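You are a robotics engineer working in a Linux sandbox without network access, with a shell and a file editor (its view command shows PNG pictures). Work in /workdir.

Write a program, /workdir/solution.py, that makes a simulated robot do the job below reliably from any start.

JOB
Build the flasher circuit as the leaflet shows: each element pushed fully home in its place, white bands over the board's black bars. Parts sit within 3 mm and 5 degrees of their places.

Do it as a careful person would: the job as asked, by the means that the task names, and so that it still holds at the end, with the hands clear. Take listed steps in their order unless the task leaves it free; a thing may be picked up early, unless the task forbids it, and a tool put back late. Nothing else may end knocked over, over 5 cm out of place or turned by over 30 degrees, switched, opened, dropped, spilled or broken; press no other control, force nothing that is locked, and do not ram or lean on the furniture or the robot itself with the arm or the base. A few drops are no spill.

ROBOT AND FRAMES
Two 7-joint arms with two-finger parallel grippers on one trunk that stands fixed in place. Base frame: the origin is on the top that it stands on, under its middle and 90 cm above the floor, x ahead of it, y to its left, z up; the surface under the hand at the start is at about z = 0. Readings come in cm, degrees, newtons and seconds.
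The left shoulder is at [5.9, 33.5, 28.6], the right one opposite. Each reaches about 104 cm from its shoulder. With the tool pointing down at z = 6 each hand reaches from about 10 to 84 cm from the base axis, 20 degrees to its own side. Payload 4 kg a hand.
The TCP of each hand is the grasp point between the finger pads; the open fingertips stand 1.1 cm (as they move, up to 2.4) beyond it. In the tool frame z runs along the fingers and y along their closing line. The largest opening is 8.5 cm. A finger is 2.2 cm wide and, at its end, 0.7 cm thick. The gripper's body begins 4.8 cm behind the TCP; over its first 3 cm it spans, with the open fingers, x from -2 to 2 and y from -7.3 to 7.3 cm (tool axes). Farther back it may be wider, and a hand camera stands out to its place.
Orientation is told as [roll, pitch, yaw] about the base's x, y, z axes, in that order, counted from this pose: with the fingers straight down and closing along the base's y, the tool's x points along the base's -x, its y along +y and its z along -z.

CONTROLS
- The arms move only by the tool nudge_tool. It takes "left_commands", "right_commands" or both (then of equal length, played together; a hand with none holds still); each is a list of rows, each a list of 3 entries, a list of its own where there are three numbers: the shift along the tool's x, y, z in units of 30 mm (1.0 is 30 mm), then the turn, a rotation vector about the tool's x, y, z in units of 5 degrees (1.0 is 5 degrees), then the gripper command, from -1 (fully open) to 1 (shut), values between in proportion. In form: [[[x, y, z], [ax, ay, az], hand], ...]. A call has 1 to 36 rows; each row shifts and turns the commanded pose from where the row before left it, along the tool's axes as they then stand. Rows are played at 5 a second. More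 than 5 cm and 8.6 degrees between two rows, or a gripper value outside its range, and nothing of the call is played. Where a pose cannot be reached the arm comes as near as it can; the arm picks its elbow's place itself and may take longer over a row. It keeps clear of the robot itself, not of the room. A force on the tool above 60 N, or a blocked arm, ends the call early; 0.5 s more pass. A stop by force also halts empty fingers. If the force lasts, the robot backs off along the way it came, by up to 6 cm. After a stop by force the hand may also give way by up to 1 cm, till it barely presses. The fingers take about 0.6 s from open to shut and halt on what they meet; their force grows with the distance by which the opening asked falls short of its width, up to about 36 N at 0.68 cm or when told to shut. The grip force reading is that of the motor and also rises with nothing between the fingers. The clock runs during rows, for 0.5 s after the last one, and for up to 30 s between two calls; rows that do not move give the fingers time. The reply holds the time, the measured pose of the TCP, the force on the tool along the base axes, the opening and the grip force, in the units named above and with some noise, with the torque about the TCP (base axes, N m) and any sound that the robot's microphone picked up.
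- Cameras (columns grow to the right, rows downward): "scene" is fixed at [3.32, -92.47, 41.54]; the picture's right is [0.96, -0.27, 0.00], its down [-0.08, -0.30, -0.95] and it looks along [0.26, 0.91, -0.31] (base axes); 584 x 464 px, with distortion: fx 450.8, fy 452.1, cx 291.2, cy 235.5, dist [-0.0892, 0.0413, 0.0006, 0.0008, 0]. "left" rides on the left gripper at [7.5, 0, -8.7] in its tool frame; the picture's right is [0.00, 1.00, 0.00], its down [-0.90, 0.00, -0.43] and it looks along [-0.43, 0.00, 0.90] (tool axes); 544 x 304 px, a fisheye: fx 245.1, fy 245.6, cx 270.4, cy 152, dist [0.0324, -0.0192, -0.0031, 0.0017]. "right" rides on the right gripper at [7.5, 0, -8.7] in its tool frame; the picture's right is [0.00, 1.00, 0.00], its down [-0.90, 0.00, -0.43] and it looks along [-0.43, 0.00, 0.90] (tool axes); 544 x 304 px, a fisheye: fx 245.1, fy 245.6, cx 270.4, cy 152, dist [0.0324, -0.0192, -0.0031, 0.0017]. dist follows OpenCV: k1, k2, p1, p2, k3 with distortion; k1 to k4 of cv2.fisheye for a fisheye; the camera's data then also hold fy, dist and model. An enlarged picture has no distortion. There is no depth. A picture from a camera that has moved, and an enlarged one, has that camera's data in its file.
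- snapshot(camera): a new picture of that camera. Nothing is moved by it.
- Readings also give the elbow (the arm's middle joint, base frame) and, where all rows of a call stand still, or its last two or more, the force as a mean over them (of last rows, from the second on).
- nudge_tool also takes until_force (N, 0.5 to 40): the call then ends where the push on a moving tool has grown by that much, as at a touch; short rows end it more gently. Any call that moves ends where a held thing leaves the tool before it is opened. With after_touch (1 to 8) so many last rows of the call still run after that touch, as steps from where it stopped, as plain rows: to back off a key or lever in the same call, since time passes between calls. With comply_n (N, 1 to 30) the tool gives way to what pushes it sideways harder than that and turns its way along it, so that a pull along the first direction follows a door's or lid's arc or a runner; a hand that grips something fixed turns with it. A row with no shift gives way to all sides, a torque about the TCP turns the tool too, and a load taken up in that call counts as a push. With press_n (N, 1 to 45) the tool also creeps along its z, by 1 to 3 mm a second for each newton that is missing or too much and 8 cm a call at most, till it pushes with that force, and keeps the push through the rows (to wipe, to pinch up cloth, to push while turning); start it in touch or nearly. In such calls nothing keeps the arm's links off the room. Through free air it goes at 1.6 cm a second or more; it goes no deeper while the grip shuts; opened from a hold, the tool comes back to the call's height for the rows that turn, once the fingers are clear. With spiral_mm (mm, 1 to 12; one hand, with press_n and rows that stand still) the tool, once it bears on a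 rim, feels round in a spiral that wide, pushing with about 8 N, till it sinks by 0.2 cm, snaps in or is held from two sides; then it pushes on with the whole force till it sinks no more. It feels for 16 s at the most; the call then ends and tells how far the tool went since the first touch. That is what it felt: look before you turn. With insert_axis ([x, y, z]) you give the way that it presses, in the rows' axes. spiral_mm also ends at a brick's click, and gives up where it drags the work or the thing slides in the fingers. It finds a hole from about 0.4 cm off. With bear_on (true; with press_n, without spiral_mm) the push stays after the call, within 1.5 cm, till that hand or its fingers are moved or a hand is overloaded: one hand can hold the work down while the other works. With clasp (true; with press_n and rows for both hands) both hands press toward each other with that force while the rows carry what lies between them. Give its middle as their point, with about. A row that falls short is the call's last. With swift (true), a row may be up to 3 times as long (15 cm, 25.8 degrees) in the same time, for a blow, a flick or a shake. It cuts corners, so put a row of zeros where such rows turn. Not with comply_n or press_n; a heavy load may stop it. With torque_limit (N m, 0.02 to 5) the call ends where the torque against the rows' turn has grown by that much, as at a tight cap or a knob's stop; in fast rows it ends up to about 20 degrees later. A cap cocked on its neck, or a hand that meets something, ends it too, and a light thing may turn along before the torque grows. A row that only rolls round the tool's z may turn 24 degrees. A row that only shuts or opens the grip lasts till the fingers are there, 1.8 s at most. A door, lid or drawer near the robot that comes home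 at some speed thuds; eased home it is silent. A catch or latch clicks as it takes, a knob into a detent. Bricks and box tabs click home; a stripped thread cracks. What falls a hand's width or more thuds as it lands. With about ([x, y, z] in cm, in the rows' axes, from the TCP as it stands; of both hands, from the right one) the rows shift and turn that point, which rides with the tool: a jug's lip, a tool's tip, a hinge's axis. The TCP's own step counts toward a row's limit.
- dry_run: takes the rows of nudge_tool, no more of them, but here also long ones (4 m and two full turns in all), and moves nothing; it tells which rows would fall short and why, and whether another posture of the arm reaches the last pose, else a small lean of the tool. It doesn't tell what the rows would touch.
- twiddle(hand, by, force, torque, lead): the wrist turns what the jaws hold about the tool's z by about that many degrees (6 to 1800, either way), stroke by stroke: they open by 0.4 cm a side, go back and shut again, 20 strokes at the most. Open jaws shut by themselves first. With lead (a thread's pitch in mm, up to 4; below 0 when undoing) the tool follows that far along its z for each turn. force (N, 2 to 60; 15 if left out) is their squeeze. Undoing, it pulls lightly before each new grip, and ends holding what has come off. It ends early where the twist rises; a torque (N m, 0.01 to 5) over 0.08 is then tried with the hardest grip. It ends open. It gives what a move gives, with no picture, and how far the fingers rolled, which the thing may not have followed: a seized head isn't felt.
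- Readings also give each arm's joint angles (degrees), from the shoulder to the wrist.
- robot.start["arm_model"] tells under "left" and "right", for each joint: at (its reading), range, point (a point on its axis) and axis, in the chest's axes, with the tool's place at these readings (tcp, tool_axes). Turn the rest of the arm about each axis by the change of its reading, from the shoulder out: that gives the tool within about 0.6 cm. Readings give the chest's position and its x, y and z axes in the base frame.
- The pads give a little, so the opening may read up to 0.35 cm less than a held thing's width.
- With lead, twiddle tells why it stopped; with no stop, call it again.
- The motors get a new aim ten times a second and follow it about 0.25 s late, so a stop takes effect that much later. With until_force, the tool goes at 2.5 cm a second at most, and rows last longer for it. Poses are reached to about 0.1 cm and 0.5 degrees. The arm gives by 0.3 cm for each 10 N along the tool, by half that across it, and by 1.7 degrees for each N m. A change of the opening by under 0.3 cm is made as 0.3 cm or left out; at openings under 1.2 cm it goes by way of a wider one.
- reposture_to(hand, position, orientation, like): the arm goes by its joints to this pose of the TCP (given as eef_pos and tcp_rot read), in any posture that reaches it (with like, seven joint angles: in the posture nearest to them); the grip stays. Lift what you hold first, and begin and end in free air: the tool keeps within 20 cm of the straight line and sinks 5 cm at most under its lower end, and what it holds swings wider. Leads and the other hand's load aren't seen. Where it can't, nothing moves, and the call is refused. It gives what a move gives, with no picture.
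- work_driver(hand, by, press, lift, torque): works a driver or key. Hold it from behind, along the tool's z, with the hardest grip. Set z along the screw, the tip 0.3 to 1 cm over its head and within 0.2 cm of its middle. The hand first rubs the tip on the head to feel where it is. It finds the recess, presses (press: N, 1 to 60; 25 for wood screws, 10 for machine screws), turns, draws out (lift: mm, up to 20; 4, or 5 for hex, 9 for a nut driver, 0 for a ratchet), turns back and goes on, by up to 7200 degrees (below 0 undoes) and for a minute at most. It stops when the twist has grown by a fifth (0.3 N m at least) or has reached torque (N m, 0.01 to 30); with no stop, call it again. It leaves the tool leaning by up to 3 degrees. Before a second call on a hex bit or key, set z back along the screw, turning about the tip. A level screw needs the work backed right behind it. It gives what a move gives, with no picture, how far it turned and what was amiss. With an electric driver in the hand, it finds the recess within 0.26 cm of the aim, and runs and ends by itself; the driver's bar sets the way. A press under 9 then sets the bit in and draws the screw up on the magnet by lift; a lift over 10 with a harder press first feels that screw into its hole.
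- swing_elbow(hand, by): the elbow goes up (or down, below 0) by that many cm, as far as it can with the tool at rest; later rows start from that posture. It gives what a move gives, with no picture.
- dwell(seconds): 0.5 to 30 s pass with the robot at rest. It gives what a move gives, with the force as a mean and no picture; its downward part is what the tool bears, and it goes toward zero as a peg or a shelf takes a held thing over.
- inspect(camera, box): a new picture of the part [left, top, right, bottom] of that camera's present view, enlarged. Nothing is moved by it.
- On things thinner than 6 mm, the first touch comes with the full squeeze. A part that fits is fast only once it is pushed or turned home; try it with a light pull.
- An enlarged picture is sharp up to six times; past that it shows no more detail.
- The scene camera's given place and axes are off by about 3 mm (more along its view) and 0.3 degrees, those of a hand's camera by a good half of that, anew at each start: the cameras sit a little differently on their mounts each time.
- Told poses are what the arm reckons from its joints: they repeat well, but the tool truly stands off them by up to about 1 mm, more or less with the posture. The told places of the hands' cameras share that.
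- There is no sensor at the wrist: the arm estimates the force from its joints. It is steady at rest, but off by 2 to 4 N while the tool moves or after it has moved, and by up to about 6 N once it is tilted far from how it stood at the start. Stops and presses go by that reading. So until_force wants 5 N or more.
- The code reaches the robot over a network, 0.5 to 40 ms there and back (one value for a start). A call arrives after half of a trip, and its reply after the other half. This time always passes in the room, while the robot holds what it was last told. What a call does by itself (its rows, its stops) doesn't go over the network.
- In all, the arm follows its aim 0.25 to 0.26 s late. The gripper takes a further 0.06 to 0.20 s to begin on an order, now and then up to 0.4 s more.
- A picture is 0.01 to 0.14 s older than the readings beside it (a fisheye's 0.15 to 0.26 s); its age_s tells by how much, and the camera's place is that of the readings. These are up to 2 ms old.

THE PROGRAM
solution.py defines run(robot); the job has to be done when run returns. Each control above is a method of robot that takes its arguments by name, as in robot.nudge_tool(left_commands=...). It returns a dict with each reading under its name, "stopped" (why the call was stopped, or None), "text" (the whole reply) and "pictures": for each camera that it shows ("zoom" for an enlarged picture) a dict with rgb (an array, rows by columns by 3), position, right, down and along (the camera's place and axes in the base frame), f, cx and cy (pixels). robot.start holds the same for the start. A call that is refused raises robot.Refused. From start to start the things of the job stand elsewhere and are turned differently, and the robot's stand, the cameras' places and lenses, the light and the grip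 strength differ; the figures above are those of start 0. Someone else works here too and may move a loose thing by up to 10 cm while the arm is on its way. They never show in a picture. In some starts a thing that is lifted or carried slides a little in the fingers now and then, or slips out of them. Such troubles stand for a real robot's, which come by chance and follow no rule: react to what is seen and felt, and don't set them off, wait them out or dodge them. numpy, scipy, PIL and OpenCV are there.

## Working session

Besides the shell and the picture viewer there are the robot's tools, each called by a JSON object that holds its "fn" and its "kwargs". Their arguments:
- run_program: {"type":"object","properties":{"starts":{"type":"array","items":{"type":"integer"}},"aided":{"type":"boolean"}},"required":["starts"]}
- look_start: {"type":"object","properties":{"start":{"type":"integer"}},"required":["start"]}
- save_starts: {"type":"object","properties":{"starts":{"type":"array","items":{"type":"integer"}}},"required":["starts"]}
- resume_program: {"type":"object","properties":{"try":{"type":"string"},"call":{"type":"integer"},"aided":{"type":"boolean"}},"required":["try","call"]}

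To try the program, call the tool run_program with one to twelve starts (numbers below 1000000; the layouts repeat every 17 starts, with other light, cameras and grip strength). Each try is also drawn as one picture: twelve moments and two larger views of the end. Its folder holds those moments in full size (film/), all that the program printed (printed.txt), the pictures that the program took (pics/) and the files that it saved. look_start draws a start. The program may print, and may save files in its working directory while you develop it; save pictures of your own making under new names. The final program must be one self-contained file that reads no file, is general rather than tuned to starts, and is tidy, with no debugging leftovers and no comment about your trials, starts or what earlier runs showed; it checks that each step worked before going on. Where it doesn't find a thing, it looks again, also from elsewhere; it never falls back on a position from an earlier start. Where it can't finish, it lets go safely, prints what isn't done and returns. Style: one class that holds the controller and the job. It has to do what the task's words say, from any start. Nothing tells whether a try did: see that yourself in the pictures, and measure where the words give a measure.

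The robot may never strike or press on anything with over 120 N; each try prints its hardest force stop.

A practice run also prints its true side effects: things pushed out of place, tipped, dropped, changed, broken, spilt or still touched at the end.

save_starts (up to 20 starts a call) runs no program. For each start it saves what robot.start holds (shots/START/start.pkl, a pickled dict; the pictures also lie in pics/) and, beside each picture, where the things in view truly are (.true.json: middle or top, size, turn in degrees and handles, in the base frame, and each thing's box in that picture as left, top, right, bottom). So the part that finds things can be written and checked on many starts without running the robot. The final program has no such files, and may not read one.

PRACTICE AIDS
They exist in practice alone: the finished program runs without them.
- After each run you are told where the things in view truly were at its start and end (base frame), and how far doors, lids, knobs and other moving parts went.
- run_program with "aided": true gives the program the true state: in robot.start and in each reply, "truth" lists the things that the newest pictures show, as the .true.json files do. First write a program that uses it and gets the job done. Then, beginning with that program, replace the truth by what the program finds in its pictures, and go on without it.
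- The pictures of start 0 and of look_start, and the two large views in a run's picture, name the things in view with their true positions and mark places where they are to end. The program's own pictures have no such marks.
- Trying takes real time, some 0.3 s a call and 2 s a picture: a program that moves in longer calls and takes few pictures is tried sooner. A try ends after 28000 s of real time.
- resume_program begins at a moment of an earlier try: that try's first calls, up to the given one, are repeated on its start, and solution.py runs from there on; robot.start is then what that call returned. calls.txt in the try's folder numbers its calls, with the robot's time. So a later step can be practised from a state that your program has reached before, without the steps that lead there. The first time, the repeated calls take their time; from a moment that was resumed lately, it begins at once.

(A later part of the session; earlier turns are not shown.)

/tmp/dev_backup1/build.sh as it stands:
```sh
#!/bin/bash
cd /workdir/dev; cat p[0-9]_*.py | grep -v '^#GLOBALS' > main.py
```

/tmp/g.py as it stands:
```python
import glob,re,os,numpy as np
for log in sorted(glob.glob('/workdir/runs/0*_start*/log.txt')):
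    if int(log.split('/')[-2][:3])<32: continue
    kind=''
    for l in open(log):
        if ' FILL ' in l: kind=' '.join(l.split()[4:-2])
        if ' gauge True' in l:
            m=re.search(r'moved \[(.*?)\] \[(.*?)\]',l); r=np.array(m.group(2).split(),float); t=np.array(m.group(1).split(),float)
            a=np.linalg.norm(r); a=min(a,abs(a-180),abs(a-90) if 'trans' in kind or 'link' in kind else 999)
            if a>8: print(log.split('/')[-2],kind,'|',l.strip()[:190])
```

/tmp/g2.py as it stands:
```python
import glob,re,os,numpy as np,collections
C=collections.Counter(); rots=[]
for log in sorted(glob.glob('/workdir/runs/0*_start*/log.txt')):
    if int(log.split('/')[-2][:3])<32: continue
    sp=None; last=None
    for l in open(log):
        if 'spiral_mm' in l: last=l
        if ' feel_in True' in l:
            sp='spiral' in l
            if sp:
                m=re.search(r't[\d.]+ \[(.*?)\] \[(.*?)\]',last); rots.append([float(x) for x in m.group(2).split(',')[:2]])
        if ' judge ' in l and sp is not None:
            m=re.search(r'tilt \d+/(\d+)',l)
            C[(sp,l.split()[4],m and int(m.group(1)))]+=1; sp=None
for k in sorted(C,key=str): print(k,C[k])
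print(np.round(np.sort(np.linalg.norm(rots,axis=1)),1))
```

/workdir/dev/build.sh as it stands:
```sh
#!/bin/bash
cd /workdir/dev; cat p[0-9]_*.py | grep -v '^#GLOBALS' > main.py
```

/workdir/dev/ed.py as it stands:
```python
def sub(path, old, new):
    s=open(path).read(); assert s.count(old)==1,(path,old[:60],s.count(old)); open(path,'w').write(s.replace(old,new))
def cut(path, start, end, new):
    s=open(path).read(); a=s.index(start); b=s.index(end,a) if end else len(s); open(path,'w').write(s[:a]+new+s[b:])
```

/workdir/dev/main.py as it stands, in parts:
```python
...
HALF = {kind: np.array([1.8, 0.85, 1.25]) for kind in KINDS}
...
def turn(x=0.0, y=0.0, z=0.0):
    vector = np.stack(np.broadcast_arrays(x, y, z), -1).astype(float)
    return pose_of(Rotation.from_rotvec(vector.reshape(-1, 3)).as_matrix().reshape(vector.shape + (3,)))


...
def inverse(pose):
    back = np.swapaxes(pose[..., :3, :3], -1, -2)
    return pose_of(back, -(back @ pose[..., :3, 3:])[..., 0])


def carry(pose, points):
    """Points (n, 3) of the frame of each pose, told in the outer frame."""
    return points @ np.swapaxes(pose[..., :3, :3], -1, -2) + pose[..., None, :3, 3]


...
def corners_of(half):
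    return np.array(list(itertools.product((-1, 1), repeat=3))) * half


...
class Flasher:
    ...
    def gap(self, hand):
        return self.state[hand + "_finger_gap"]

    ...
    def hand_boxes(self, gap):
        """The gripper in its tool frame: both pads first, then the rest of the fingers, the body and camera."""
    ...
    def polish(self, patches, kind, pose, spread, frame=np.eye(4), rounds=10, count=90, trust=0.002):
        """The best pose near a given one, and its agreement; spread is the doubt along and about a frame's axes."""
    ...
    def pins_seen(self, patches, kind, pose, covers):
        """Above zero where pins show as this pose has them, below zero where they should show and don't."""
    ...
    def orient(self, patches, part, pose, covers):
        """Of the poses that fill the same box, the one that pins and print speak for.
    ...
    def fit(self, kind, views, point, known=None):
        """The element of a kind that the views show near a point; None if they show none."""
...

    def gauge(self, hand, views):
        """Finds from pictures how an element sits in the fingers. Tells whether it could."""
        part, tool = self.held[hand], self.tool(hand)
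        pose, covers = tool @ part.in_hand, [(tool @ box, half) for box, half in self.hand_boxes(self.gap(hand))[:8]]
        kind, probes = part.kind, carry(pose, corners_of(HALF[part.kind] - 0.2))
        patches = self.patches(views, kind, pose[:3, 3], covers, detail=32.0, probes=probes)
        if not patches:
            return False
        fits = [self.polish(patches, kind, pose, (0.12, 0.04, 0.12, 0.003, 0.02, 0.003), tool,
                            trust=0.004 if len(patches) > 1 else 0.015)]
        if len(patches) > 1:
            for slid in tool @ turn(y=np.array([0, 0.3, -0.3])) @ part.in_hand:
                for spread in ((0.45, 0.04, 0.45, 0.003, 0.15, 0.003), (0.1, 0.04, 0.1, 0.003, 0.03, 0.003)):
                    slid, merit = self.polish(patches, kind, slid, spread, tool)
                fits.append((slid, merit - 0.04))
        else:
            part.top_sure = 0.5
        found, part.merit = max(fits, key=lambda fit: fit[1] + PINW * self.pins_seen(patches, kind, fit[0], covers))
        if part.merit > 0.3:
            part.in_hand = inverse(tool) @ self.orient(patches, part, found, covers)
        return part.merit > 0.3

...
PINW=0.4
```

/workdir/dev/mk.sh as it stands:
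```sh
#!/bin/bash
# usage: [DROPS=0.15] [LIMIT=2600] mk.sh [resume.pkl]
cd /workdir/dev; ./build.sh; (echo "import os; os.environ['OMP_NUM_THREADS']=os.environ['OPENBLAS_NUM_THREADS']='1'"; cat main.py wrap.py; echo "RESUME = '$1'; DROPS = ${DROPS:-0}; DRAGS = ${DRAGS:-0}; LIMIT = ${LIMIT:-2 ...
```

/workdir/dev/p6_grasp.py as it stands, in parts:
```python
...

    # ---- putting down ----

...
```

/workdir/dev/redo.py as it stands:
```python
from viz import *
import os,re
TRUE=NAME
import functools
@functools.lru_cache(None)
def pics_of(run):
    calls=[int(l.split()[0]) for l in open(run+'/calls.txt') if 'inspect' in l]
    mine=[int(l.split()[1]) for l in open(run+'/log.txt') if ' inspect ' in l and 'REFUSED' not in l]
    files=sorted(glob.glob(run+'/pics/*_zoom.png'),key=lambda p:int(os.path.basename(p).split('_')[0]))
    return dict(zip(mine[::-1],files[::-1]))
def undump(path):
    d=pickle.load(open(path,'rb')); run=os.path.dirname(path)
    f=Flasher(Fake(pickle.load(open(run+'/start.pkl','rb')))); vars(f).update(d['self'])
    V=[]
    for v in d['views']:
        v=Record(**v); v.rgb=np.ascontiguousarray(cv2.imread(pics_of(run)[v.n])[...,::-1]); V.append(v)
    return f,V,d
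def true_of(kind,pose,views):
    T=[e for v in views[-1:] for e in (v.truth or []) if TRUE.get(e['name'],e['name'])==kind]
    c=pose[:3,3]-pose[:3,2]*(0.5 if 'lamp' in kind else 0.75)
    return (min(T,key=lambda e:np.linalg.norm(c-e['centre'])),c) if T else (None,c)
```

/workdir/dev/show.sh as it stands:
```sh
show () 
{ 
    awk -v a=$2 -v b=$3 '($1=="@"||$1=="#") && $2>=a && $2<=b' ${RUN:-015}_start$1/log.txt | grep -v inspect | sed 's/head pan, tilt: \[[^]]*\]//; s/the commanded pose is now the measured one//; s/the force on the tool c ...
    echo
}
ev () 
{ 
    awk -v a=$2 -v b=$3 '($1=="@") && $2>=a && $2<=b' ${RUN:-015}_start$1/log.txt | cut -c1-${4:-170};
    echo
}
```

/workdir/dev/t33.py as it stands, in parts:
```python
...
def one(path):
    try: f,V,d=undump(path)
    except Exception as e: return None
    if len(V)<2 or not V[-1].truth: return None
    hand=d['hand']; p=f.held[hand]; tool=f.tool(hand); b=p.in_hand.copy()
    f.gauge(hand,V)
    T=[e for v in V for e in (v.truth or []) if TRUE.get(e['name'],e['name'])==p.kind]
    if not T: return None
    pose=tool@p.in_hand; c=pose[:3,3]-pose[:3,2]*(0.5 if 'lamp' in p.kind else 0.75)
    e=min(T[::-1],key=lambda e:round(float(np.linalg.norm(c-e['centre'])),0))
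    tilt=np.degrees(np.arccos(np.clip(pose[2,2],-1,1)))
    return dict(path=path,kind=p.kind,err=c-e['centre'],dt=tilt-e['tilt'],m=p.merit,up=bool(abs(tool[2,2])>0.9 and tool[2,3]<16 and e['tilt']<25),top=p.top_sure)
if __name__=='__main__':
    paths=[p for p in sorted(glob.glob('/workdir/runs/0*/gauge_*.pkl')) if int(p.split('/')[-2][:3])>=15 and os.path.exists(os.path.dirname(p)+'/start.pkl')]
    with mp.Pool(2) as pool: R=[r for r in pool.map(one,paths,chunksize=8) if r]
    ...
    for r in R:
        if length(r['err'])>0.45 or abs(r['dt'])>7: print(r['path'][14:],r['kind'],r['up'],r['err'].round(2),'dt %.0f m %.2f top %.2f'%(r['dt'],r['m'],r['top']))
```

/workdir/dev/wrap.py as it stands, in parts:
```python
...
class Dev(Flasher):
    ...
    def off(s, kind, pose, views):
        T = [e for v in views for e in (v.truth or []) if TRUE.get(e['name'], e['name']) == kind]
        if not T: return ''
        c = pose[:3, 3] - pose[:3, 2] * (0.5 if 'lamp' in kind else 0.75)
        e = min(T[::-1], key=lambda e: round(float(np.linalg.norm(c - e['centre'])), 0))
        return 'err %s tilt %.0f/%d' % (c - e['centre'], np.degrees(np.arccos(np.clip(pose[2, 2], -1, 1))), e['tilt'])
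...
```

View /tmp/o.png

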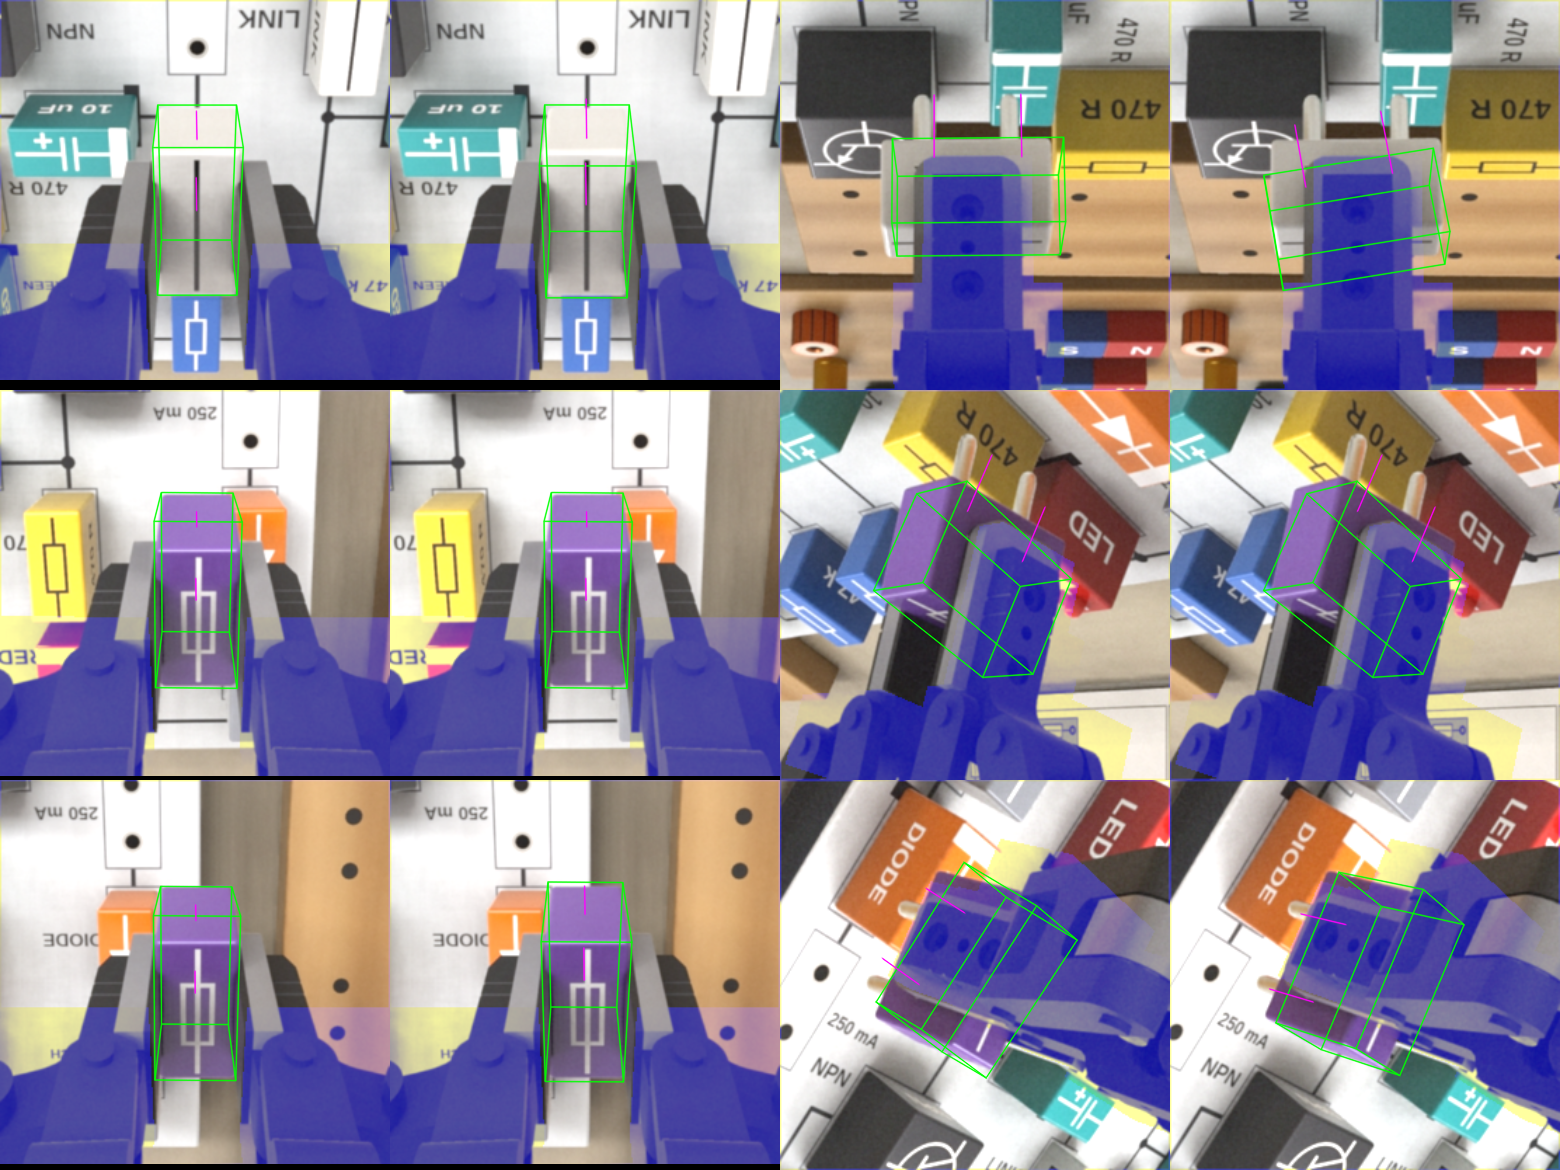

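```bash
cd /workdir/dev; python3 - <<'E'
from ed import *
sub('p6_grasp.py', """        if len(patches) > 1:
            for slid in tool @ turn(y=np.array([0, 0.3, -0.3])) @ part.in_hand:
                for spread in ((0.45, 0.04, 0.45, 0.003, 0.15, 0.003), (0.1, 0.04, 0.1, 0.003, 0.03, 0.003)):
                    slid, merit = self.polish(patches, kind, slid, spread, tool)
                fits.append((slid, merit - 0.04))
        else:
            part.top_sure = 0.5
        found, part.merit = max(fits, key=lambda fit: fit[1] + PINW * self.pins_seen(patches, kind, fit[0], covers))
""", """        if len(patches) > 1:
            for slid, doubt in zip(tool @ turn(y=np.array([0, 0.2, -0.2, 0.4, -0.4])) @ part.in_hand, DOUBTS):
                slid, _ = self.polish(patches, kind, slid, (0.45, 0.04, 0.45, 0.003, doubt, 0.003), tool)
                fits.append(self.polish(patches, kind, slid, (0.1, 0.04, 0.1, 0.003, FINE, 0.003), tool))
            ranks = [self.borne_out(patches, kind, fit, covers) - BIAS * (fit is not fits[0][0]) for fit, _ in fits]
            fits = [fits[np.argmax(ranks)]]
        else:
            part.top_sure = 0.5
        found, part.merit = fits[0]
""")
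sub('p6_grasp.py', """    def gauge(self, hand, views):
""", """    def borne_out(self, patches, kind, pose, covers):
        \"\"\"How well the patches show an element's body and pins in a pose, if each camera may be a little off.\"\"\"
        fits = [self.polish([patch], kind, pose, (PLAY, PLAY, PLAY, 0, 0, 0), rounds=6, count=50, trust=0.005) for patch in patches]
        return np.mean([merit + PINW * self.pins_seen([patch], kind, fit, covers) for patch, (fit, merit) in zip(patches, fits)])

    def gauge(self, hand, views):
""")
E
export OMP_NUM_THREADS=1 OPENBLAS_NUM_THREADS=1
for c in "PINW=0.4;PLAY=0.13;BIAS=0.04;FINE=0.02;DOUBTS=(0.15,0.04,0.04,0.1,0.1)" "PINW=0.8;PLAY=0.13;BIAS=0.04;FINE=0.02;DOUBTS=(0.15,0.04,0.04,0.1,0.1)"; do ./build.sh; echo "$c" >> main.py; echo == $c; python3 t33.py x; done
```

```text
== PINW=0.4;PLAY=0.13;BIAS=0.04;FINE=0.02;DOUBTS=(0.15,0.04,0.04,0.1,0.1)
over board 81 pos 50/90/99 [0.15 0.32 0.45] tilt [ 0.6  1.6 10.9] bad 3
hand-over 485 pos 50/90/99 [0.14 0.24 0.35] tilt [2.4 3.2 5.3] bad 1
015_start57/gauge_0231.pkl capacitor True [ 0.13  0.15 -0.27] dt -9 m 0.65 top 0.86
015_start57/gauge_0243.pkl capacitor True [ 0.09  0.02 -0.44] dt -18 m 0.62 top 0.35
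023_start888009/gauge_0554.pkl link False [ 0.05 -0.82 -0.16] dt 16 m 0.51 top 0.05
032_start51000/gauge_0238.pkl capacitor True [-0.26  0.07 -0.36] dt -1 m 0.85 top 0.96
== PINW=0.8;PLAY=0.13;BIAS=0.04;FINE=0.02;DOUBTS=(0.15,0.04,0.04,0.1,0.1)
over board 81 pos 50/90/99 [0.16 0.32 0.46] tilt [ 0.7  1.7 10.7] bad 4
hand-over 485 pos 50/90/99 [0.14 0.25 0.35] tilt [2.4 3.3 5.3] bad 2
015_start57/gauge_0219.pkl capacitor True [-0.04 -0.08 -0.46] dt 17 m 0.73 top 0.71
015_start57/gauge_0231.pkl capacitor True [ 0.13  0.15 -0.27] dt -9 m 0.65 top 0.86
019_start68/gauge_0568.pkl link False [0.03 0.45 0.29] dt -3 m 0.52 top 0.65
023_start888009/gauge_0554.pkl link False [ 0.05 -0.82 -0.16] dt 16 m 0.51 top 0.05
032_start51000/gauge_0238.pkl capacitor True [-0.26  0.07 -0.36] dt -1 m 0.85 top 0.96
032_start620002/gauge_0613.pkl link True [-0.2   0.03  0.25] dt -8 m 0.54 top 0.36
```

```bash
cd /workdir/dev; sed -e "s|    f.gauge(hand,V)|    rng=np.random.default_rng(int(path[-8:-4])); p.in_hand=shift(rng.normal()*0.2,0,rng.normal()*0.2)@turn(y=rng.choice([-1,1])*rng.uniform(0.08,0.45))@p.in_hand\n    f.gauge(hand,V)|" -e "s|>=15 and|in (23,32) and|" -e "s|if length(r\['err'\])>0.45 or abs(r\['dt'\])>7: print|if 0: print|" t33.py > t35.py
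export OMP_NUM_THREADS=1 OPENBLAS_NUM_THREADS=1
cp final_022.py main.py; echo old; python3 t35.py x
for c in "PINW=0.4;PLAY=0.13;BIAS=0.04;FINE=0.02;DOUBTS=(0.15,0.04,0.04,0.1,0.1)" "PINW=0.4;PLAY=0.13;BIAS=0.04;FINE=0.03;DOUBTS=(0.08,)*5" "PINW=0.4;PLAY=0.13;BIAS=0.03;FINE=0.02;DOUBTS=(0.06,)*5"; do ./build.sh; echo "$c" >> main.py; echo == $c; python3 t35.py x;  python3 t33.py x; done
```

```text
old
over board 72 pos 50/90/99 [0.22 0.5  0.91] tilt [ 1.  11.9 31.5] bad 15
hand-over 112 pos 50/90/99 [0.13 0.25 0.37] tilt [2.6 3.5 5.8] bad 1
== PINW=0.4;PLAY=0.13;BIAS=0.04;FINE=0.02;DOUBTS=(0.15,0.04,0.04,0.1,0.1)
over board 72 pos 50/90/99 [0.2  0.37 0.74] tilt [ 0.8  3.5 57.9] bad 4
hand-over 112 pos 50/90/99 [0.15 0.24 0.3 ] tilt [2.8 3.7 5.8] bad 1
over board 81 pos 50/90/99 [0.15 0.32 0.45] tilt [ 0.6  1.6 10.9] bad 3
hand-over 485 pos 50/90/99 [0.14 0.24 0.35] tilt [2.4 3.2 5.3] bad 1
015_start57/gauge_0231.pkl capacitor True [ 0.13  0.15 -0.27] dt -9 m 0.65 top 0.86
015_start57/gauge_0243.pkl capacitor True [ 0.09  0.02 -0.44] dt -18 m 0.62 top 0.35
023_start888009/gauge_0554.pkl link False [ 0.05 -0.82 -0.16] dt 16 m 0.51 top 0.05
032_start51000/gauge_0238.pkl capacitor True [-0.26  0.07 -0.36] dt -1 m 0.85 top 0.96
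== PINW=0.4;PLAY=0.13;BIAS=0.04;FINE=0.03;DOUBTS=(0.08,)*5
over board 72 pos 50/90/99 [0.2  0.38 0.78] tilt [ 0.8  2.9 57.8] bad 5
hand-over 112 pos 50/90/99 [0.14 0.24 0.31] tilt [2.8 3.5 5.8] bad 1
over board 81 pos 50/90/99 [0.15 0.32 0.45] tilt [ 0.6  1.6 18. ] bad 3
hand-over 485 pos 50/90/99 [0.14 0.25 0.35] tilt [2.5 3.3 5.2] bad 1
015_start57/gauge_0231.pkl capacitor True [ 0.12  0.08 -0.4 ] dt -18 m 0.64 top 0.44
015_start57/gauge_0243.pkl capacitor True [ 0.09  0.02 -0.44] dt -18 m 0.62 top 0.35
023_start888009/gauge_0554.pkl link False [ 0.   -0.49 -0.48] dt 5 m 0.42 top 0.04
032_start51000/gauge_0238.pkl capacitor True [-0.26  0.07 -0.36] dt -1 m 0.85 top 0.96
== PINW=0.4;PLAY=0.13;BIAS=0.03;FINE=0.02;DOUBTS=(0.06,)*5
over board 72 pos 50/90/99 [0.21 0.39 0.81] tilt [ 0.8  2.8 57.9] bad 4
hand-over 112 pos 50/90/99 [0.15 0.24 0.3 ] tilt [2.8 3.5 5.7] bad 1
over board 81 pos 50/90/99 [0.15 0.32 0.46] tilt [ 0.7  1.7 17.2] bad 3
hand-over 485 pos 50/90/99 [0.14 0.25 0.35] tilt [2.5 3.3 5.1] bad 1
015_start57/gauge_0219.pkl capacitor True [-0.05 -0.08 -0.46] dt 17 m 0.73 top 0.71
015_start57/gauge_0243.pkl capacitor True [ 0.09  0.02 -0.44] dt -18 m 0.62 top 0.35
023_start888009/gauge_0554.pkl link False [ 0.04 -0.82 -0.16] dt 16 m 0.51 top 0.05
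032_start51000/gauge_0238.pkl capacitor True [-0.26  0.07 -0.36] dt -1 m 0.85 top 0.96
```

```bash
cd /workdir/dev; python3 - <<'E'
from ed import *
s=open('p6_grasp.py').read()
a=s.index("    def borne_out("); b=s.index("    # ---- putting down ----")
s=s[:a]+'''    def borne_out(self, patch, kind, pose, covers):
        """How well one patch shows an element's body and pins in a pose, given that its camera may be a little off."""
        pose, merit = self.polish([patch], kind, pose, (0.13, 0.13, 0.13, 0, 0, 0), rounds=6, count=50, trust=0.005)
        return merit + 0.4 * self.pins_seen([patch], kind, pose, covers)

    def gauge(self, hand, views):
        """Finds from pictures how an element sits in the fingers. Tells whether it could.

        One view only trims what is known; two also show whether the element has slid or tilted between the pads.
        """
        part, tool = self.held[hand], self.tool(hand)
        pose, covers = tool @ part.in_hand, [(tool @ box, half) for box, half in self.hand_boxes(self.gap(hand))[:8]]
        probes = carry(pose, corners_of(HALF[part.kind] - 0.2))
        patches = self.patches(views, part.kind, pose[:3, 3], covers, detail=32.0, probes=probes)
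        if not patches:
            return False
        fits = [self.polish(patches, part.kind, pose, (0.12, 0.04, 0.12, 0.003, 0.02, 0.003), tool,
                            trust=0.004 if len(patches) > 1 else 0.015)]
        if len(patches) > 1:
            for slid in tool @ turn(y=np.linspace(-0.4, 0.4, 5)) @ part.in_hand:
                slid, _ = self.polish(patches, part.kind, slid, (0.45, 0.04, 0.45, 0.003, 0.08, 0.003), tool)
                fits.append(self.polish(patches, part.kind, slid, (0.1, 0.04, 0.1, 0.003, 0.02, 0.003), tool))
            ranks = np.mean([[self.borne_out(patch, part.kind, fit, covers) for fit, _ in fits] for patch in patches], 0)
            ranks[0] += 0.04
            found, part.merit = fits[ranks.argmax()]
        else:
            (found, part.merit), part.top_sure = fits[0], 0.5
        if part.merit > 0.3:
            part.in_hand = inverse(tool) @ self.orient(patches, part, found, covers)
        return part.merit > 0.3

'''+s[b:]
open('p6_grasp.py','w').write(s)
E
./build.sh; awk 'length>120 {print FILENAME": "FNR": "length}' p*.py; export OMP_NUM_THREADS=1 OPENBLAS_NUM_THREADS=1; python3 t33.py x
```

```text
p6_grasp.py: 206: 121
over board 81 pos 50/90/99 [0.15 0.32 0.45] tilt [ 0.6  1.7 18. ] bad 4
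hand-over 485 pos 50/90/99 [0.14 0.24 0.35] tilt [2.5 3.3 5.4] bad 1
015_start57/gauge_0231.pkl capacitor True [ 0.12  0.08 -0.4 ] dt -18 m 0.64 top 0.44
015_start57/gauge_0243.pkl capacitor True [ 0.09  0.02 -0.44] dt -18 m 0.62 top 0.35
023_start888009/gauge_0554.pkl link False [ 0.04 -0.81 -0.16] dt 16 m 0.51 top 0.05
032_start51000/gauge_0238.pkl capacitor True [-0.26  0.07 -0.36] dt -1 m 0.85 top 0.96
032_start620002/gauge_0920.pkl fuse True [0.05 0.06 0.26] dt -12 m 0.75 top 0.32
```

```bash
cd /workdir/dev; python3 - <<'E'
from ed import *
sub('p6_grasp.py', """            ranks = np.mean([[self.borne_out(patch, part.kind, fit, covers) for fit, _ in fits] for patch in patches], 0)
            ranks[0] += 0.04
            found, part.merit = fits[ranks.argmax()]
""", """            ranks = [np.mean([self.borne_out(patch, part.kind, fit, covers) for patch in patches]) for fit, _ in fits]
            ranks[0] += 0.04
            found, part.merit = fits[np.argmax(ranks)]
""")
E
cd ../runs; export RUN=032; . ../dev/show.sh; show 620002 803 826 | cut -c1-330; grep -h -A8 "judge gone" 032*/log.txt | grep "judge" | cut -c1-150
```

```text
  # 803 nud l 13  t1407.3 [23.72, 34.19, 12.27] [0.2, -29.9, -178.4] F [3.7, 1.0, 1.2] gap 4.96 [  4  25   9 126  -3  59   6] 
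  # 805 nud l 5  t1409.0 [19.71, 42.04, 9.81] [0.2, -29.9, -178.4] F [1.6, 0.5, 3.8] gap 4.96 [ -8  28  14 132   4  50  17] 
@ 806 t1409 refresh True 806 fuse m 0.95 top 0.30 turn 1.00 level 1 err [-0.01 -0.01 -0.05] tilt 90/90
@ 806 t1409 plan [14.54 41.74  0.85] left pass cost 2.8 open 5.0 lean 30
  # 807 nud l 1  t1410.0 [19.66, 41.99, 9.8] [0.2, -29.9, -178.4] F [1.7, 0.7, 3.7] gap 4.96 [ -8  28  14 132   4  50  17] 
  # 808 nud l 3  t1411.1 [17.68, 42.01, 6.35] [0.2, -30.0, -176.2] F [2.2, 1.2, 2.6] gap 4.96 [-10  33  14 136   3  40  17] 
  # 809 nud l 8 {'until_force': 8.0} t1413.2 [15.74, 41.89, 2.86] [0.2, -29.9, -176.2] F [1.1, 2.3, 3.1] gap 4.96 [-12  40  14 140   3  29  18] 
  # 810 nud l 1  t1414.3 [15.73, 41.89, 2.85] [0.2, -29.9, -176.2] F [1.4, 2.1, 3.0] gap 0.0 [-12  40  14 140   3  29  18] 
  # 811 nud l 1  t1415.4 [15.73, 41.88, 2.84] [0.2, -29.9, -176.3] F [1.6, 1.8, 3.0] gap 5.0 [-12  40  14 140   3  29  18] 
  # 812 nud l 5  t1416.9 [19.73, 42.19, 9.81] [0.2, -29.8, -176.3] F [0.7, 2.8, 2.6] gap 5.0 [ -9  28  14 132   4  50  16] 
@ 812 t1417 grab False 5.0
  # 813 nud l 13  t1420.0 [44.06, 50.64, 42.03] [0.1, -0.2, -180.0] F [0.8, 2.8, 0.2] gap 5.0 [-16  15  13  69  -3  97  28] 
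@ 813 t1420 FILL 15 fuse cpu 46
@ 813 t1420 plan [14.54 41.74  0.85] left pass cost 4.9 open 5.0 lean 30
  # 814 nud l 1  t1421.0 [44.06, 50.64, 42.0] [0.1, -0.2, -180.0] F [0.8, 2.9, 0.0] gap 5.0 [-16  15  13  69  -3  97  28] 
  # 815 nud l 13  t1424.1 [23.41, 34.41, 12.27] [0.3, -30.0, -176.3] F [2.6, 3.0, 2.8] gap 5.0 [  2  25   9 126  -3  59   5] 
  # 817 nud l 5  t1425.7 [19.26, 42.17, 9.86] [0.3, -30.0, -176.3] F [1.9, 0.3, 2.2] gap 5.0 [ -9  27  14 132   4  50  16] 
  # 819 rep l 0  t1430.6 [15.03, 45.44, 16.99] [-28.6, 13.9, -64.8] F [1.0, 1.8, 1.0] gap 5.0 [ 28  29  76 133  -5  62 -64] 
  # 820 reposture_to REFUSED it found no way there; nothing moved
@ 820 t1431 travel failed left [17.49 42.6  23.86] None
  # 821 rep l 0  t1432.6 [18.64, 39.9, 17.33] [-16.9, 10.0, -59.9] F [-1.2, 3.1, 1.6] gap 5.0 [ 52  41 107 136 -23  70 -48] 
  # 822 reposture_to REFUSED it found no way there; nothing moved
@ 822 t1433 travel failed left [17.51 34.69 22.76] None
  # 823 rep l 0  t1434.9 [18.62, 28.49, 16.72] [-27.9, 0.3, -62.1] F [1.9, 3.2, 2.7] gap 5.0 [ 53  21  75 136 -23  69 -78] 
  # 824 rep l 0  t1438.5 [21.11, 34.24, 23.05] [-17.3, 15.1, -94.9] F [0.4, 2.0, 0.5] gap 5.0 [  36   -1   19  128   11   73 -110] 
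  # 825 nud l 3  t1439.6 [21.08, 34.26, 23.04] [-17.3, 15.1, -94.8] F [0.6, 1.9, 0.5] gap 5.0 [  36   -1   19  128   11   73 -110] 

@ 569 t976 judge gone m 0.57 h -0.11 turn 1.00 err [-0.   -0.06  0.  ] tilt 0/0
@ 557 t942 judge gone m 0.59 h -0.03 turn 1.00 err [-0.   -0.05  0.  ] tilt 0/0
@ 750 t1307 judge gone m 0.56 h 0.00 turn 1.00 err [-0.05 -0.01  0.  ] tilt 0/0
```

```bash
cd /workdir/dev; CROSS="[setattr(p, 'tricky', True) for p in f.places]" DROPS=0.06 LIMIT=3200 ./mk.sh
```

```text
(no output)
```

{"fn": "run_program", "kwargs": {"starts": [620002,888009,13,49], "aided": true}}

```text
start 620002: the program ran to its end; ended at 1515 s after 878 calls; force stops 0; side effects: none; picture: runs/033_start620002/film.png
truly, at the start (base frame, cm): plug-in transistor middle [47.1, 42.9, 2.3], turned 48.0 degrees; plug-in transistor middle [47.8, -13.5, 2.5], turned -1.0 degrees; plug-in capacitor middle [57.6, 42.9, 0.9], turned 179.0 degrees; plug-in capacitor middle [53.2, -12.6, 0.9], turned 47.0 degrees; yellow resistor middle [26.6, 45.8, 0.9], turned -31.0 degrees; yellow resistor middle [49.6, 6.7, 0.9], turned -118.0 degrees; blue resistor middle [7.1, 19.0, 0.9], turned 92.0 degrees; blue resistor middle [18.1, 20.8, 0.9], turned 2.0 degrees; red lamp module middle [37.6, 45.6, 0.9], turned -137.0 degrees; green lamp module middle [10.1, -10.3, 0.9], turned -152.0 degrees; bridging plug middle [16.5, -7.7, 0.9], turned 101.0 degrees; bridging plug middle [41.6, -13.3, 2.2], turned -1.0 degrees; bridging plug middle [49.7, 15.5, 0.9], turned 103.0 degrees; plug-in fuse middle [15.3, 41.8, 0.9], turned -87.0 degrees; plug-in diode middle [48.9, -0.5, 0.9], turned 62.0 degrees; plug-in switch middle [31.6, 44.3, 0.9], turned 33.0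 degrees
truly, at the end (base frame, cm): plug-in transistor middle [29.7, 1.3, 3.0], turned -90.0 degrees; plug-in transistor middle [29.7, 21.5, 3.0], turned -90.0 degrees; plug-in capacitor middle [33.9, 16.4, 3.0], turned -90.0 degrees; plug-in capacitor middle [33.9, 4.4, 3.0], turned 90.0 degrees; yellow resistor middle [36.7, 20.6, 3.0], turned 180.0 degrees; yellow resistor middle [36.7, 0.4, 3.0], turned 180.0 degrees; blue resistor middle [41.1, 12.6, 3.0], turned 180.0 degrees; blue resistor middle [41.1, 8.2, 3.0], turned 180.0 degrees; red lamp module middle [41.1, 20.6, 3.3], turned 180.0 degrees; green lamp module middle [41.1, 0.4, 3.3], turned 180.0 degrees; bridging plug middle [25.9, 24.3, 2.7], turned 90.0 degrees; bridging plug middle [30.5, 12.6, 2.7], turned 0.0 degrees; bridging plug middle [30.5, 8.2, 2.7], turned 180.0 degrees; plug-in fuse middle [32.3, 26.7, 3.0], turned -180.0 degrees; plug-in diode middle [36.7, 26.7, 3.0], turned 0.0 degrees; plug-in switch middle [41.1, 26.7, 3.0], turned 180.0 degrees
The blue resistor slipped out of the right hand and is looked for.
The right hand missed the blue resistor and tries again.

start 888009: the program ran to its end; ended at 1599 s after 936 calls; force stops 0; side effects: none; picture: runs/033_start888009/film.png
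truly, at the start (base frame, cm): plug-in transistor middle [19.6, 39.7, 2.0], turned 76.0 degrees; plug-in transistor middle [49.6, 13.8, 2.0], turned 128.0 degrees; plug-in capacitor middle [34.6, 49.9, 0.9], turned 172.0 degrees; plug-in capacitor middle [10.8, 12.0, 0.9], turned -108.0 degrees; yellow resistor middle [12.3, 23.1, 0.9], turned -124.0 degrees; yellow resistor middle [55.0, -13.2, 0.9], turned -68.0 degrees; blue resistor middle [48.8, 46.5, 0.9], turned -90.0 degrees; blue resistor middle [13.5, -9.0, 0.9], turned -160.0 degrees; red lamp module middle [48.9, 21.1, 0.9], turned -126.0 degrees; green lamp module middle [49.2, -2.5, 0.9], turned 50.0 degrees; bridging plug middle [41.1, -17.2, 0.9], turned -155.0 degrees; bridging plug middle [37.7, -3.8, 1.4], turned 0.0 degrees; bridging plug middle [19.4, 8.0, 0.9], turned 145.0 degrees; plug-in fuse middle [18.9, 26.8, 0.9], turned 75.0 degrees; plug-in diode middle [48.4, 4.1, 0.9], turned -89.0 degrees; plug-in switch middle [48.8, 30.0, 0.9], turned 82.0 degrees
truly, at the end (base frame, cm): plug-in transistor middle [29.7, 21.5, 3.0], turned -90.0 degrees; plug-in transistor middle [29.7, 1.3, 3.0], turned -90.0 degrees; plug-in capacitor middle [33.9, 4.4, 3.0], turned 90.0 degrees; plug-in capacitor middle [33.9, 16.4, 3.0], turned -90.0 degrees; yellow resistor middle [36.7, 20.5, 3.0], turned 180.0 degrees; yellow resistor middle [36.7, 0.3, 3.0], turned 180.0 degrees; blue resistor middle [41.1, 12.6, 3.0], turned 180.0 degrees; blue resistor middle [41.1, 8.2, 3.0], turned 0.0 degrees; red lamp module middle [41.1, 20.5, 3.3], turned 180.0 degrees; green lamp module middle [41.1, 0.3, 3.3], turned 180.0 degrees; bridging plug middle [30.5, 12.6, 2.7], turned 180.0 degrees; bridging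 plug middle [30.5, 8.2, 2.7], turned 180.0 degrees; bridging plug middle [25.9, 24.3, 2.7], turned 90.0 degrees; plug-in fuse middle [32.3, 26.7, 3.0], turned 180.0 degrees; plug-in diode middle [36.7, 26.7, 3.0], turned 0.0 degrees; plug-in switch middle [41.1, 26.7, 3.0], turned 180.0 degrees
The green lamp slipped out of the right hand and is looked for.

start 13: the program ran to its end; ended at 1658 s after 918 calls; force stops 0; side effects: none; picture: runs/033_start13/film.png
truly, at the start (base frame, cm): plug-in transistor middle [23.3, 32.3, 2.0], turned -56.0 degrees; plug-in transistor middle [13.6, -19.0, 1.8], turned 38.0 degrees; plug-in capacitor middle [11.8, 24.6, 0.9], turned 71.0 degrees; plug-in capacitor middle [22.9, -31.9, 0.9], turned -9.0 degrees; yellow resistor middle [7.8, 14.9, 0.9], turned -74.0 degrees; yellow resistor middle [45.4, -4.8, 0.9], turned 101.0 degrees; blue resistor middle [11.8, 2.0, 0.9], turned -13.0 degrees; blue resistor middle [47.3, -25.5, 0.9], turned -2.0 degrees; red lamp module middle [12.0, -7.7, 0.9], turned 3.0 degrees; green lamp module middle [54.5, -30.0, 0.9], turned 152.0 degrees; bridging plug middle [45.0, -13.5, 0.9], turned 101.0 degrees; bridging plug middle [31.8, -31.3, 0.9], turned 70.0 degrees; bridging plug middle [42.7, 32.9, 0.9], turned -32.0 degrees; plug-in fuse middle [14.6, 8.8, 0.9], turned 107.0 degrees; plug-in diode middle [44.2, 2.1, 0.9], turned 142.0 degrees; plug-in switch middle [44.5, 13.3, 0.9], turned -28.0 degrees
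truly, at the end (base frame, cm): plug-in transistor middle [24.7, 6.5, 3.0], turned -90.0 degrees; plug-in transistor middle [24.7, -13.7, 3.0], turned -90.0 degrees; plug-in capacitor middle [28.9, 1.4, 3.0], turned -90.0 degrees; plug-in capacitor middle [28.9, -10.6, 3.0], turned 90.0 degrees; yellow resistor middle [31.7, 5.5, 3.0], turned 0.0 degrees; yellow resistor middle [31.7, -14.7, 3.0], turned 0.0 degrees; blue resistor middle [36.1, -2.4, 3.0], turned 0.0 degrees; blue resistor middle [36.1, -6.8, 3.0], turned 180.0 degrees; red lamp module middle [36.1, 5.5, 3.3], turned 180.0 degrees; green lamp module middle [36.1, -14.7, 3.3], turned 180.0 degrees; bridging plug middle [25.5, -2.4, 2.7], turned 180.0 degrees; bridging plug middle [25.5, -6.8, 2.7], turned 180.0 degrees; bridging plug middle [20.9, 9.3, 2.7], turned 90.0 degrees; plug-in fuse middle [27.3, 11.7, 3.0], turned 0.0 degrees; plug-in diode middle [31.7, 11.7, 3.0], turned 0.0 degrees; plug-in switch middle [36.1, 11.7, 3.0], turned 0.0 degrees
The capacitor slipped out of the right hand and is looked for.

start 49: the program ran to its end; ended at 1600 s after 944 calls; force stops 0; side effects: none; picture: runs/033_start49/film.png
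truly, at the start (base frame, cm): plug-in transistor middle [54.5, 24.7, 2.0], turned 28.0 degrees; plug-in transistor middle [27.2, -37.1, 2.2], turned -161.0 degrees; plug-in capacitor middle [51.0, 11.6, 0.9], turned -25.0 degrees; plug-in capacitor middle [15.2, -11.6, 0.9], turned -101.0 degrees; yellow resistor middle [34.2, 24.2, 0.9], turned -101.0 degrees; yellow resistor middle [49.7, -3.9, 0.9], turned 119.0 degrees; blue resistor middle [14.6, 0.1, 0.9], turned -173.0 degrees; blue resistor middle [35.2, -36.9, 0.9], turned -21.0 degrees; red lamp module middle [28.9, 30.2, 0.9], turned 44.0 degrees; green lamp module middle [19.4, -18.6, 0.9], turned -22.0 degrees; bridging plug middle [52.5, -31.6, 0.9], turned -87.0 degrees; bridging plug middle [50.9, -23.3, 0.9], turned -88.0 degrees; bridging plug middle [20.1, 4.4, 0.9], turned 108.0 degrees; plug-in fuse middle [16.4, 12.1, 0.9], turned -40.0 degrees; plug-in diode middle [38.2, -26.9, 2.5], turned -1.0 degrees; plug-in switch middle [42.2, 27.3, 0.9], turned -113.0 degrees
truly, at the end (base frame, cm): plug-in transistor middle [29.7, 1.5, 3.0], turned -90.0 degrees; plug-in transistor middle [29.7, -18.7, 3.0], turned -90.0 degrees; plug-in capacitor middle [33.9, -15.6, 3.0], turned 90.0 degrees; plug-in capacitor middle [33.9, -3.6, 3.0], turned -90.0 degrees; yellow resistor middle [36.7, -19.7, 3.0], turned 0.0 degrees; yellow resistor middle [36.7, 0.5, 3.0], turned 0.0 degrees; blue resistor middle [41.1, -11.8, 3.0], turned 0.0 degrees; blue resistor middle [41.1, -7.4, 3.0], turned 0.0 degrees; red lamp module middle [41.1, 0.5, 3.3], turned 180.0 degrees; green lamp module middle [41.1, -19.7, 3.3], turned 180.0 degrees; bridging plug middle [30.5, -11.8, 2.7], turned 0.0 degrees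; bridging plug middle [30.5, -7.4, 2.7], turned 180.0 degrees; bridging plug middle [25.9, 4.3, 2.7], turned 90.0 degrees; plug-in fuse middle [32.3, 6.7, 3.0], turned 0.0 degrees; plug-in diode middle [36.7, 6.7, 3.0], turned 0.0 degrees; plug-in switch middle [41.1, 6.7, 3.0], turned 180.0 degrees
The transistor slipped out of the left hand and is looked for.
The transistor slipped out of the right hand and is looked for.
The left arm met something and backs off.
The capacitor slipped out of the right hand and is looked for.
The capacitor slipped out of the right hand and is looked for.
```

```bash
cd /workdir/runs; sed -i 's/<32: continue/<33: continue/' /tmp/g2.py /tmp/g.py; python3 /tmp/g2.py; python3 /tmp/g.py; grep -c "feel_in False" 033*/log.txt; grep -c INJECT 033*/log.txt; grep -n "travel failed\|stopped" 033_start49/log.txt | grep -v "until_force\|spiral\|press_n" | cut -c1-330; grep -n "met something" -B22 -A14 ../dev/p1_arm.py
```

```text
(False, 'gone', 0) 2
(False, 'home', 0) 41
(False, 'home', 1) 7
(True, 'home', 0) 14
[0.1 0.4 0.4 0.7 1.  1.  1.2 1.4 1.6 1.8 2.5 3.3 3.5 3.9]
033_start13/log.txt:0
033_start49/log.txt:0
033_start620002/log.txt:0
033_start888009/log.txt:0
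033_start13/log.txt:1
033_start49/log.txt:3
033_start620002/log.txt:1
033_start888009/log.txt:0
88:  # 81 nud l 18  t126.3 [51.58, 18.64, 12.71] [-0.3, -0.2, 95.7] F [1.5, -1.1, 0.0] gap 0.0 [  6  35 -18  95  14  52  55] stopped in row 4 (left hand): the held thing left the tool; the commanded pose is now the measured one
89:@ 81 t126 travel failed left [31.66  1.47 11.92] stopped in row 4 (left hand): the held thing left the tool; the commanded pose is now the measured one
164:@ 134 t212 travel failed right [32.   -1.31 14.26] None
299:@ 235 t390 travel failed left [44.   30.46 42.  ] None
403:@ 310 t514 travel failed right [16.7  -8.52  8.99] None
451:@ 346 t579 travel failed right [ 33.9  -13.6   11.98] None
325-            for way in itertools.islice(self.ways(hand, angles), 2):
326-                poses = self.rows_for(hand, way, goal, then)
327-                if poses is not None:
328-                    self.play(hand, poses, rest=2)
329-                else:
330-                    all(self.repose(hand, stop) for a, b in zip(way, way[1:])
331-                        for stop in np.linspace(a, b, int(np.abs(b - a).max() / 1.6) + 2)[1:])
332-                if self.held[hand] is not None and not self.holding(hand):
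333-                    return False
334-                if self.state["stopped"] or "leant" in self.state["text"]:
335-                    self.back_off(hand, way[0])
336-                    return False
337-                miss = inverse(goal) @ self.aim[hand]
338-                if length(miss[:3, 3]) < 3 and angle_of(miss) < 0.2:
339-                    if poses is not None and np.allclose(miss, np.eye(4), atol=1e-4) or self.line(hand, goal, rest=2):
340-                        return self.held[hand] is None or self.holding(hand)
341-                if np.abs(self.joints(hand) - way[0]).max() > 0.02:
342-                    break
343-        return False
344-
345-    def back_off(self, hand, start):
346-        """After meeting something, goes a little way back toward the posture that the move began in."""
347:        print("The %s arm met something and backs off." % hand)
348-        way = start - self.joints(hand)
349-        steps = self.joints(hand) + np.linspace(0, min(1.0, 0.3 / (np.abs(way).max() + 1e-6)), 5)[1:, None] * way
350-        self.play(hand, self.forward(hand, steps)[0])
351-
352-    def park(self, hand):
353-        """Takes a hand to its own side, unless it is there already: high up if it is empty, else low."""
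354-        spots = [(44, 0, 42, np.pi), (38, 6, 42, np.pi), (36, 1, 36, np.pi / 2)]
355-        if self.held[hand] is not None:
356-            spots = [(36, 4, 16, np.pi / 2), (40, 6, 20, np.pi), (36, 1, 26, np.pi / 2)]
357-        aside = 30 if self.fixtures is None else max(30, 37 + SIDE[hand] * self.board[1, 3])
358-        goals = [shift(x, SIDE[hand] * (aside - y), z) @ turn(z=spin) @ pose_of(DOWN) for x, y, z, spin in spots]
359-        if any(length(self.tool(hand)[:3, 3] - goal[:3, 3]) < 1 for goal in goals):
360-            return True
361-        if any(self.travel(hand, goal) for goal in goals):
```

```bash
cd /workdir/runs; sed -n 288,306p 033_start49/log.txt | cut -c1-420; grep -c "leant" 0{19,23,32,33}*/log.txt | grep -v ":0"; grep -l "met something" 0*/printed.txt
```

```text
  # 226 inspect {'camera': 'left', 'box': [196, 117, 345, 267]}
  # 227 inspect {'camera': 'right', 'box': [220, 85, 321, 187]}
@ 227 t375 gauge True 2 m 1.02 top 1.22 turn 0.68 moved [ 0.17 -0.08  0.26] [ 0.  -5.6 -0.2] err [ 0.06 -0.31  0.02] tilt 62/68
  # 228 nud r 4  t376.8 [36.08, -4.66, 19.4] [-62.2, -0.5, -179.7] F [0.3, 0.0, -0.6] gap 5.2 [-14  34 -21 133 -81  51  71] 
  # 229 nud r 2  t377.7 [36.07, -4.56, 19.53] [-62.1, 0.0, 179.8] F [0.3, 0.4, -0.4] gap 5.2 [-14  34 -21 133 -83  51  72] 
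  # 230 nud r 7 {'until_force': 8.0} t379.7 [36.01, -1.93, 18.12] [-62.1, -0.1, 179.8] F [-0.7, 0.9, -0.3] gap 5.2 [-10  37 -23 133 -90  48  77] 
  # 231 nud r 1  t381.1 [36.04, -1.95, 18.15] [-62.2, 0.0, 179.8] F [-0.3, 0.5, 0.3] gap 3.72 [-10  37 -23 133 -90  48  77] 
  # 232 nud l 1  t382.0 [35.98, 2.07, 18.09] [0.3, 67.4, 90.5] F [1.6, 1.6, 0.1] gap 5.16 [-13  42 -24 134  89 -51  -6] 
  # 233 nud l 5  t383.5 [35.75, 9.24, 21.11] [0.5, 67.4, 90.3] F [1.8, -0.1, -0.1] gap 5.16 [-24  36 -20 133 107 -59 -17] the left upper arm leant on something, up to 24 N
  # 234 nud l 25  t389.1 [43.94, 30.49, 42.15] [0.1, -0.1, -179.8] F [-0.8, 0.2, -1.4] gap 5.16 [-11  10 -19  75   3  96  -7] the left upper arm leant on something, up to 23 N
  # 235 nud l 4  t390.4 [51.02, 36.77, 37.69] [-9.4, 8.8, 180.0] F [1.0, 1.2, 0.3] gap 5.16 [-11  13 -16  81  14  79  -7] 
@ 235 t390 travel failed left [44.   30.46 42.  ] None
  # 236 nud l 7  t392.3 [37.96, 24.48, 42.07] [0.0, 0.2, 179.9] F [0.2, 0.4, 0.6] gap 5.16 [ -5   3 -21  83   1  94 -16] 
@ 236 t392 hand_over True
  # 237 nud r 17  t396.3 [29.66, -20.72, 11.84] [0.0, 0.4, -89.8] F [0.5, 1.7, -1.6] gap 3.68 [ 23  14  -5 134   1  32  62] 
  # 238 nud l 12  t399.4 [36.92, -8.99, 22.93] [46.2, -21.3, 159.6] F [0.0, 1.1, 1.8] gap 5.16 [  8  44 -34  86 -30  64  -8] 
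  # 239 inspect {'camera': 'left', 'box': [224, 45, 314, 135]}
  # 240 nud l 14  t402.7 [43.96, 30.48, 42.11] [-0.1, 0.0, 179.9] F [-1.0, -0.6, 0.0] gap 5.16 [ -8  10 -15  75   3  96  -6] 
  # 241 inspect {'camera': 'right', 'box': [182, 78, 359, 256]}
033_start49/log.txt:2
033_start49/printed.txt
```

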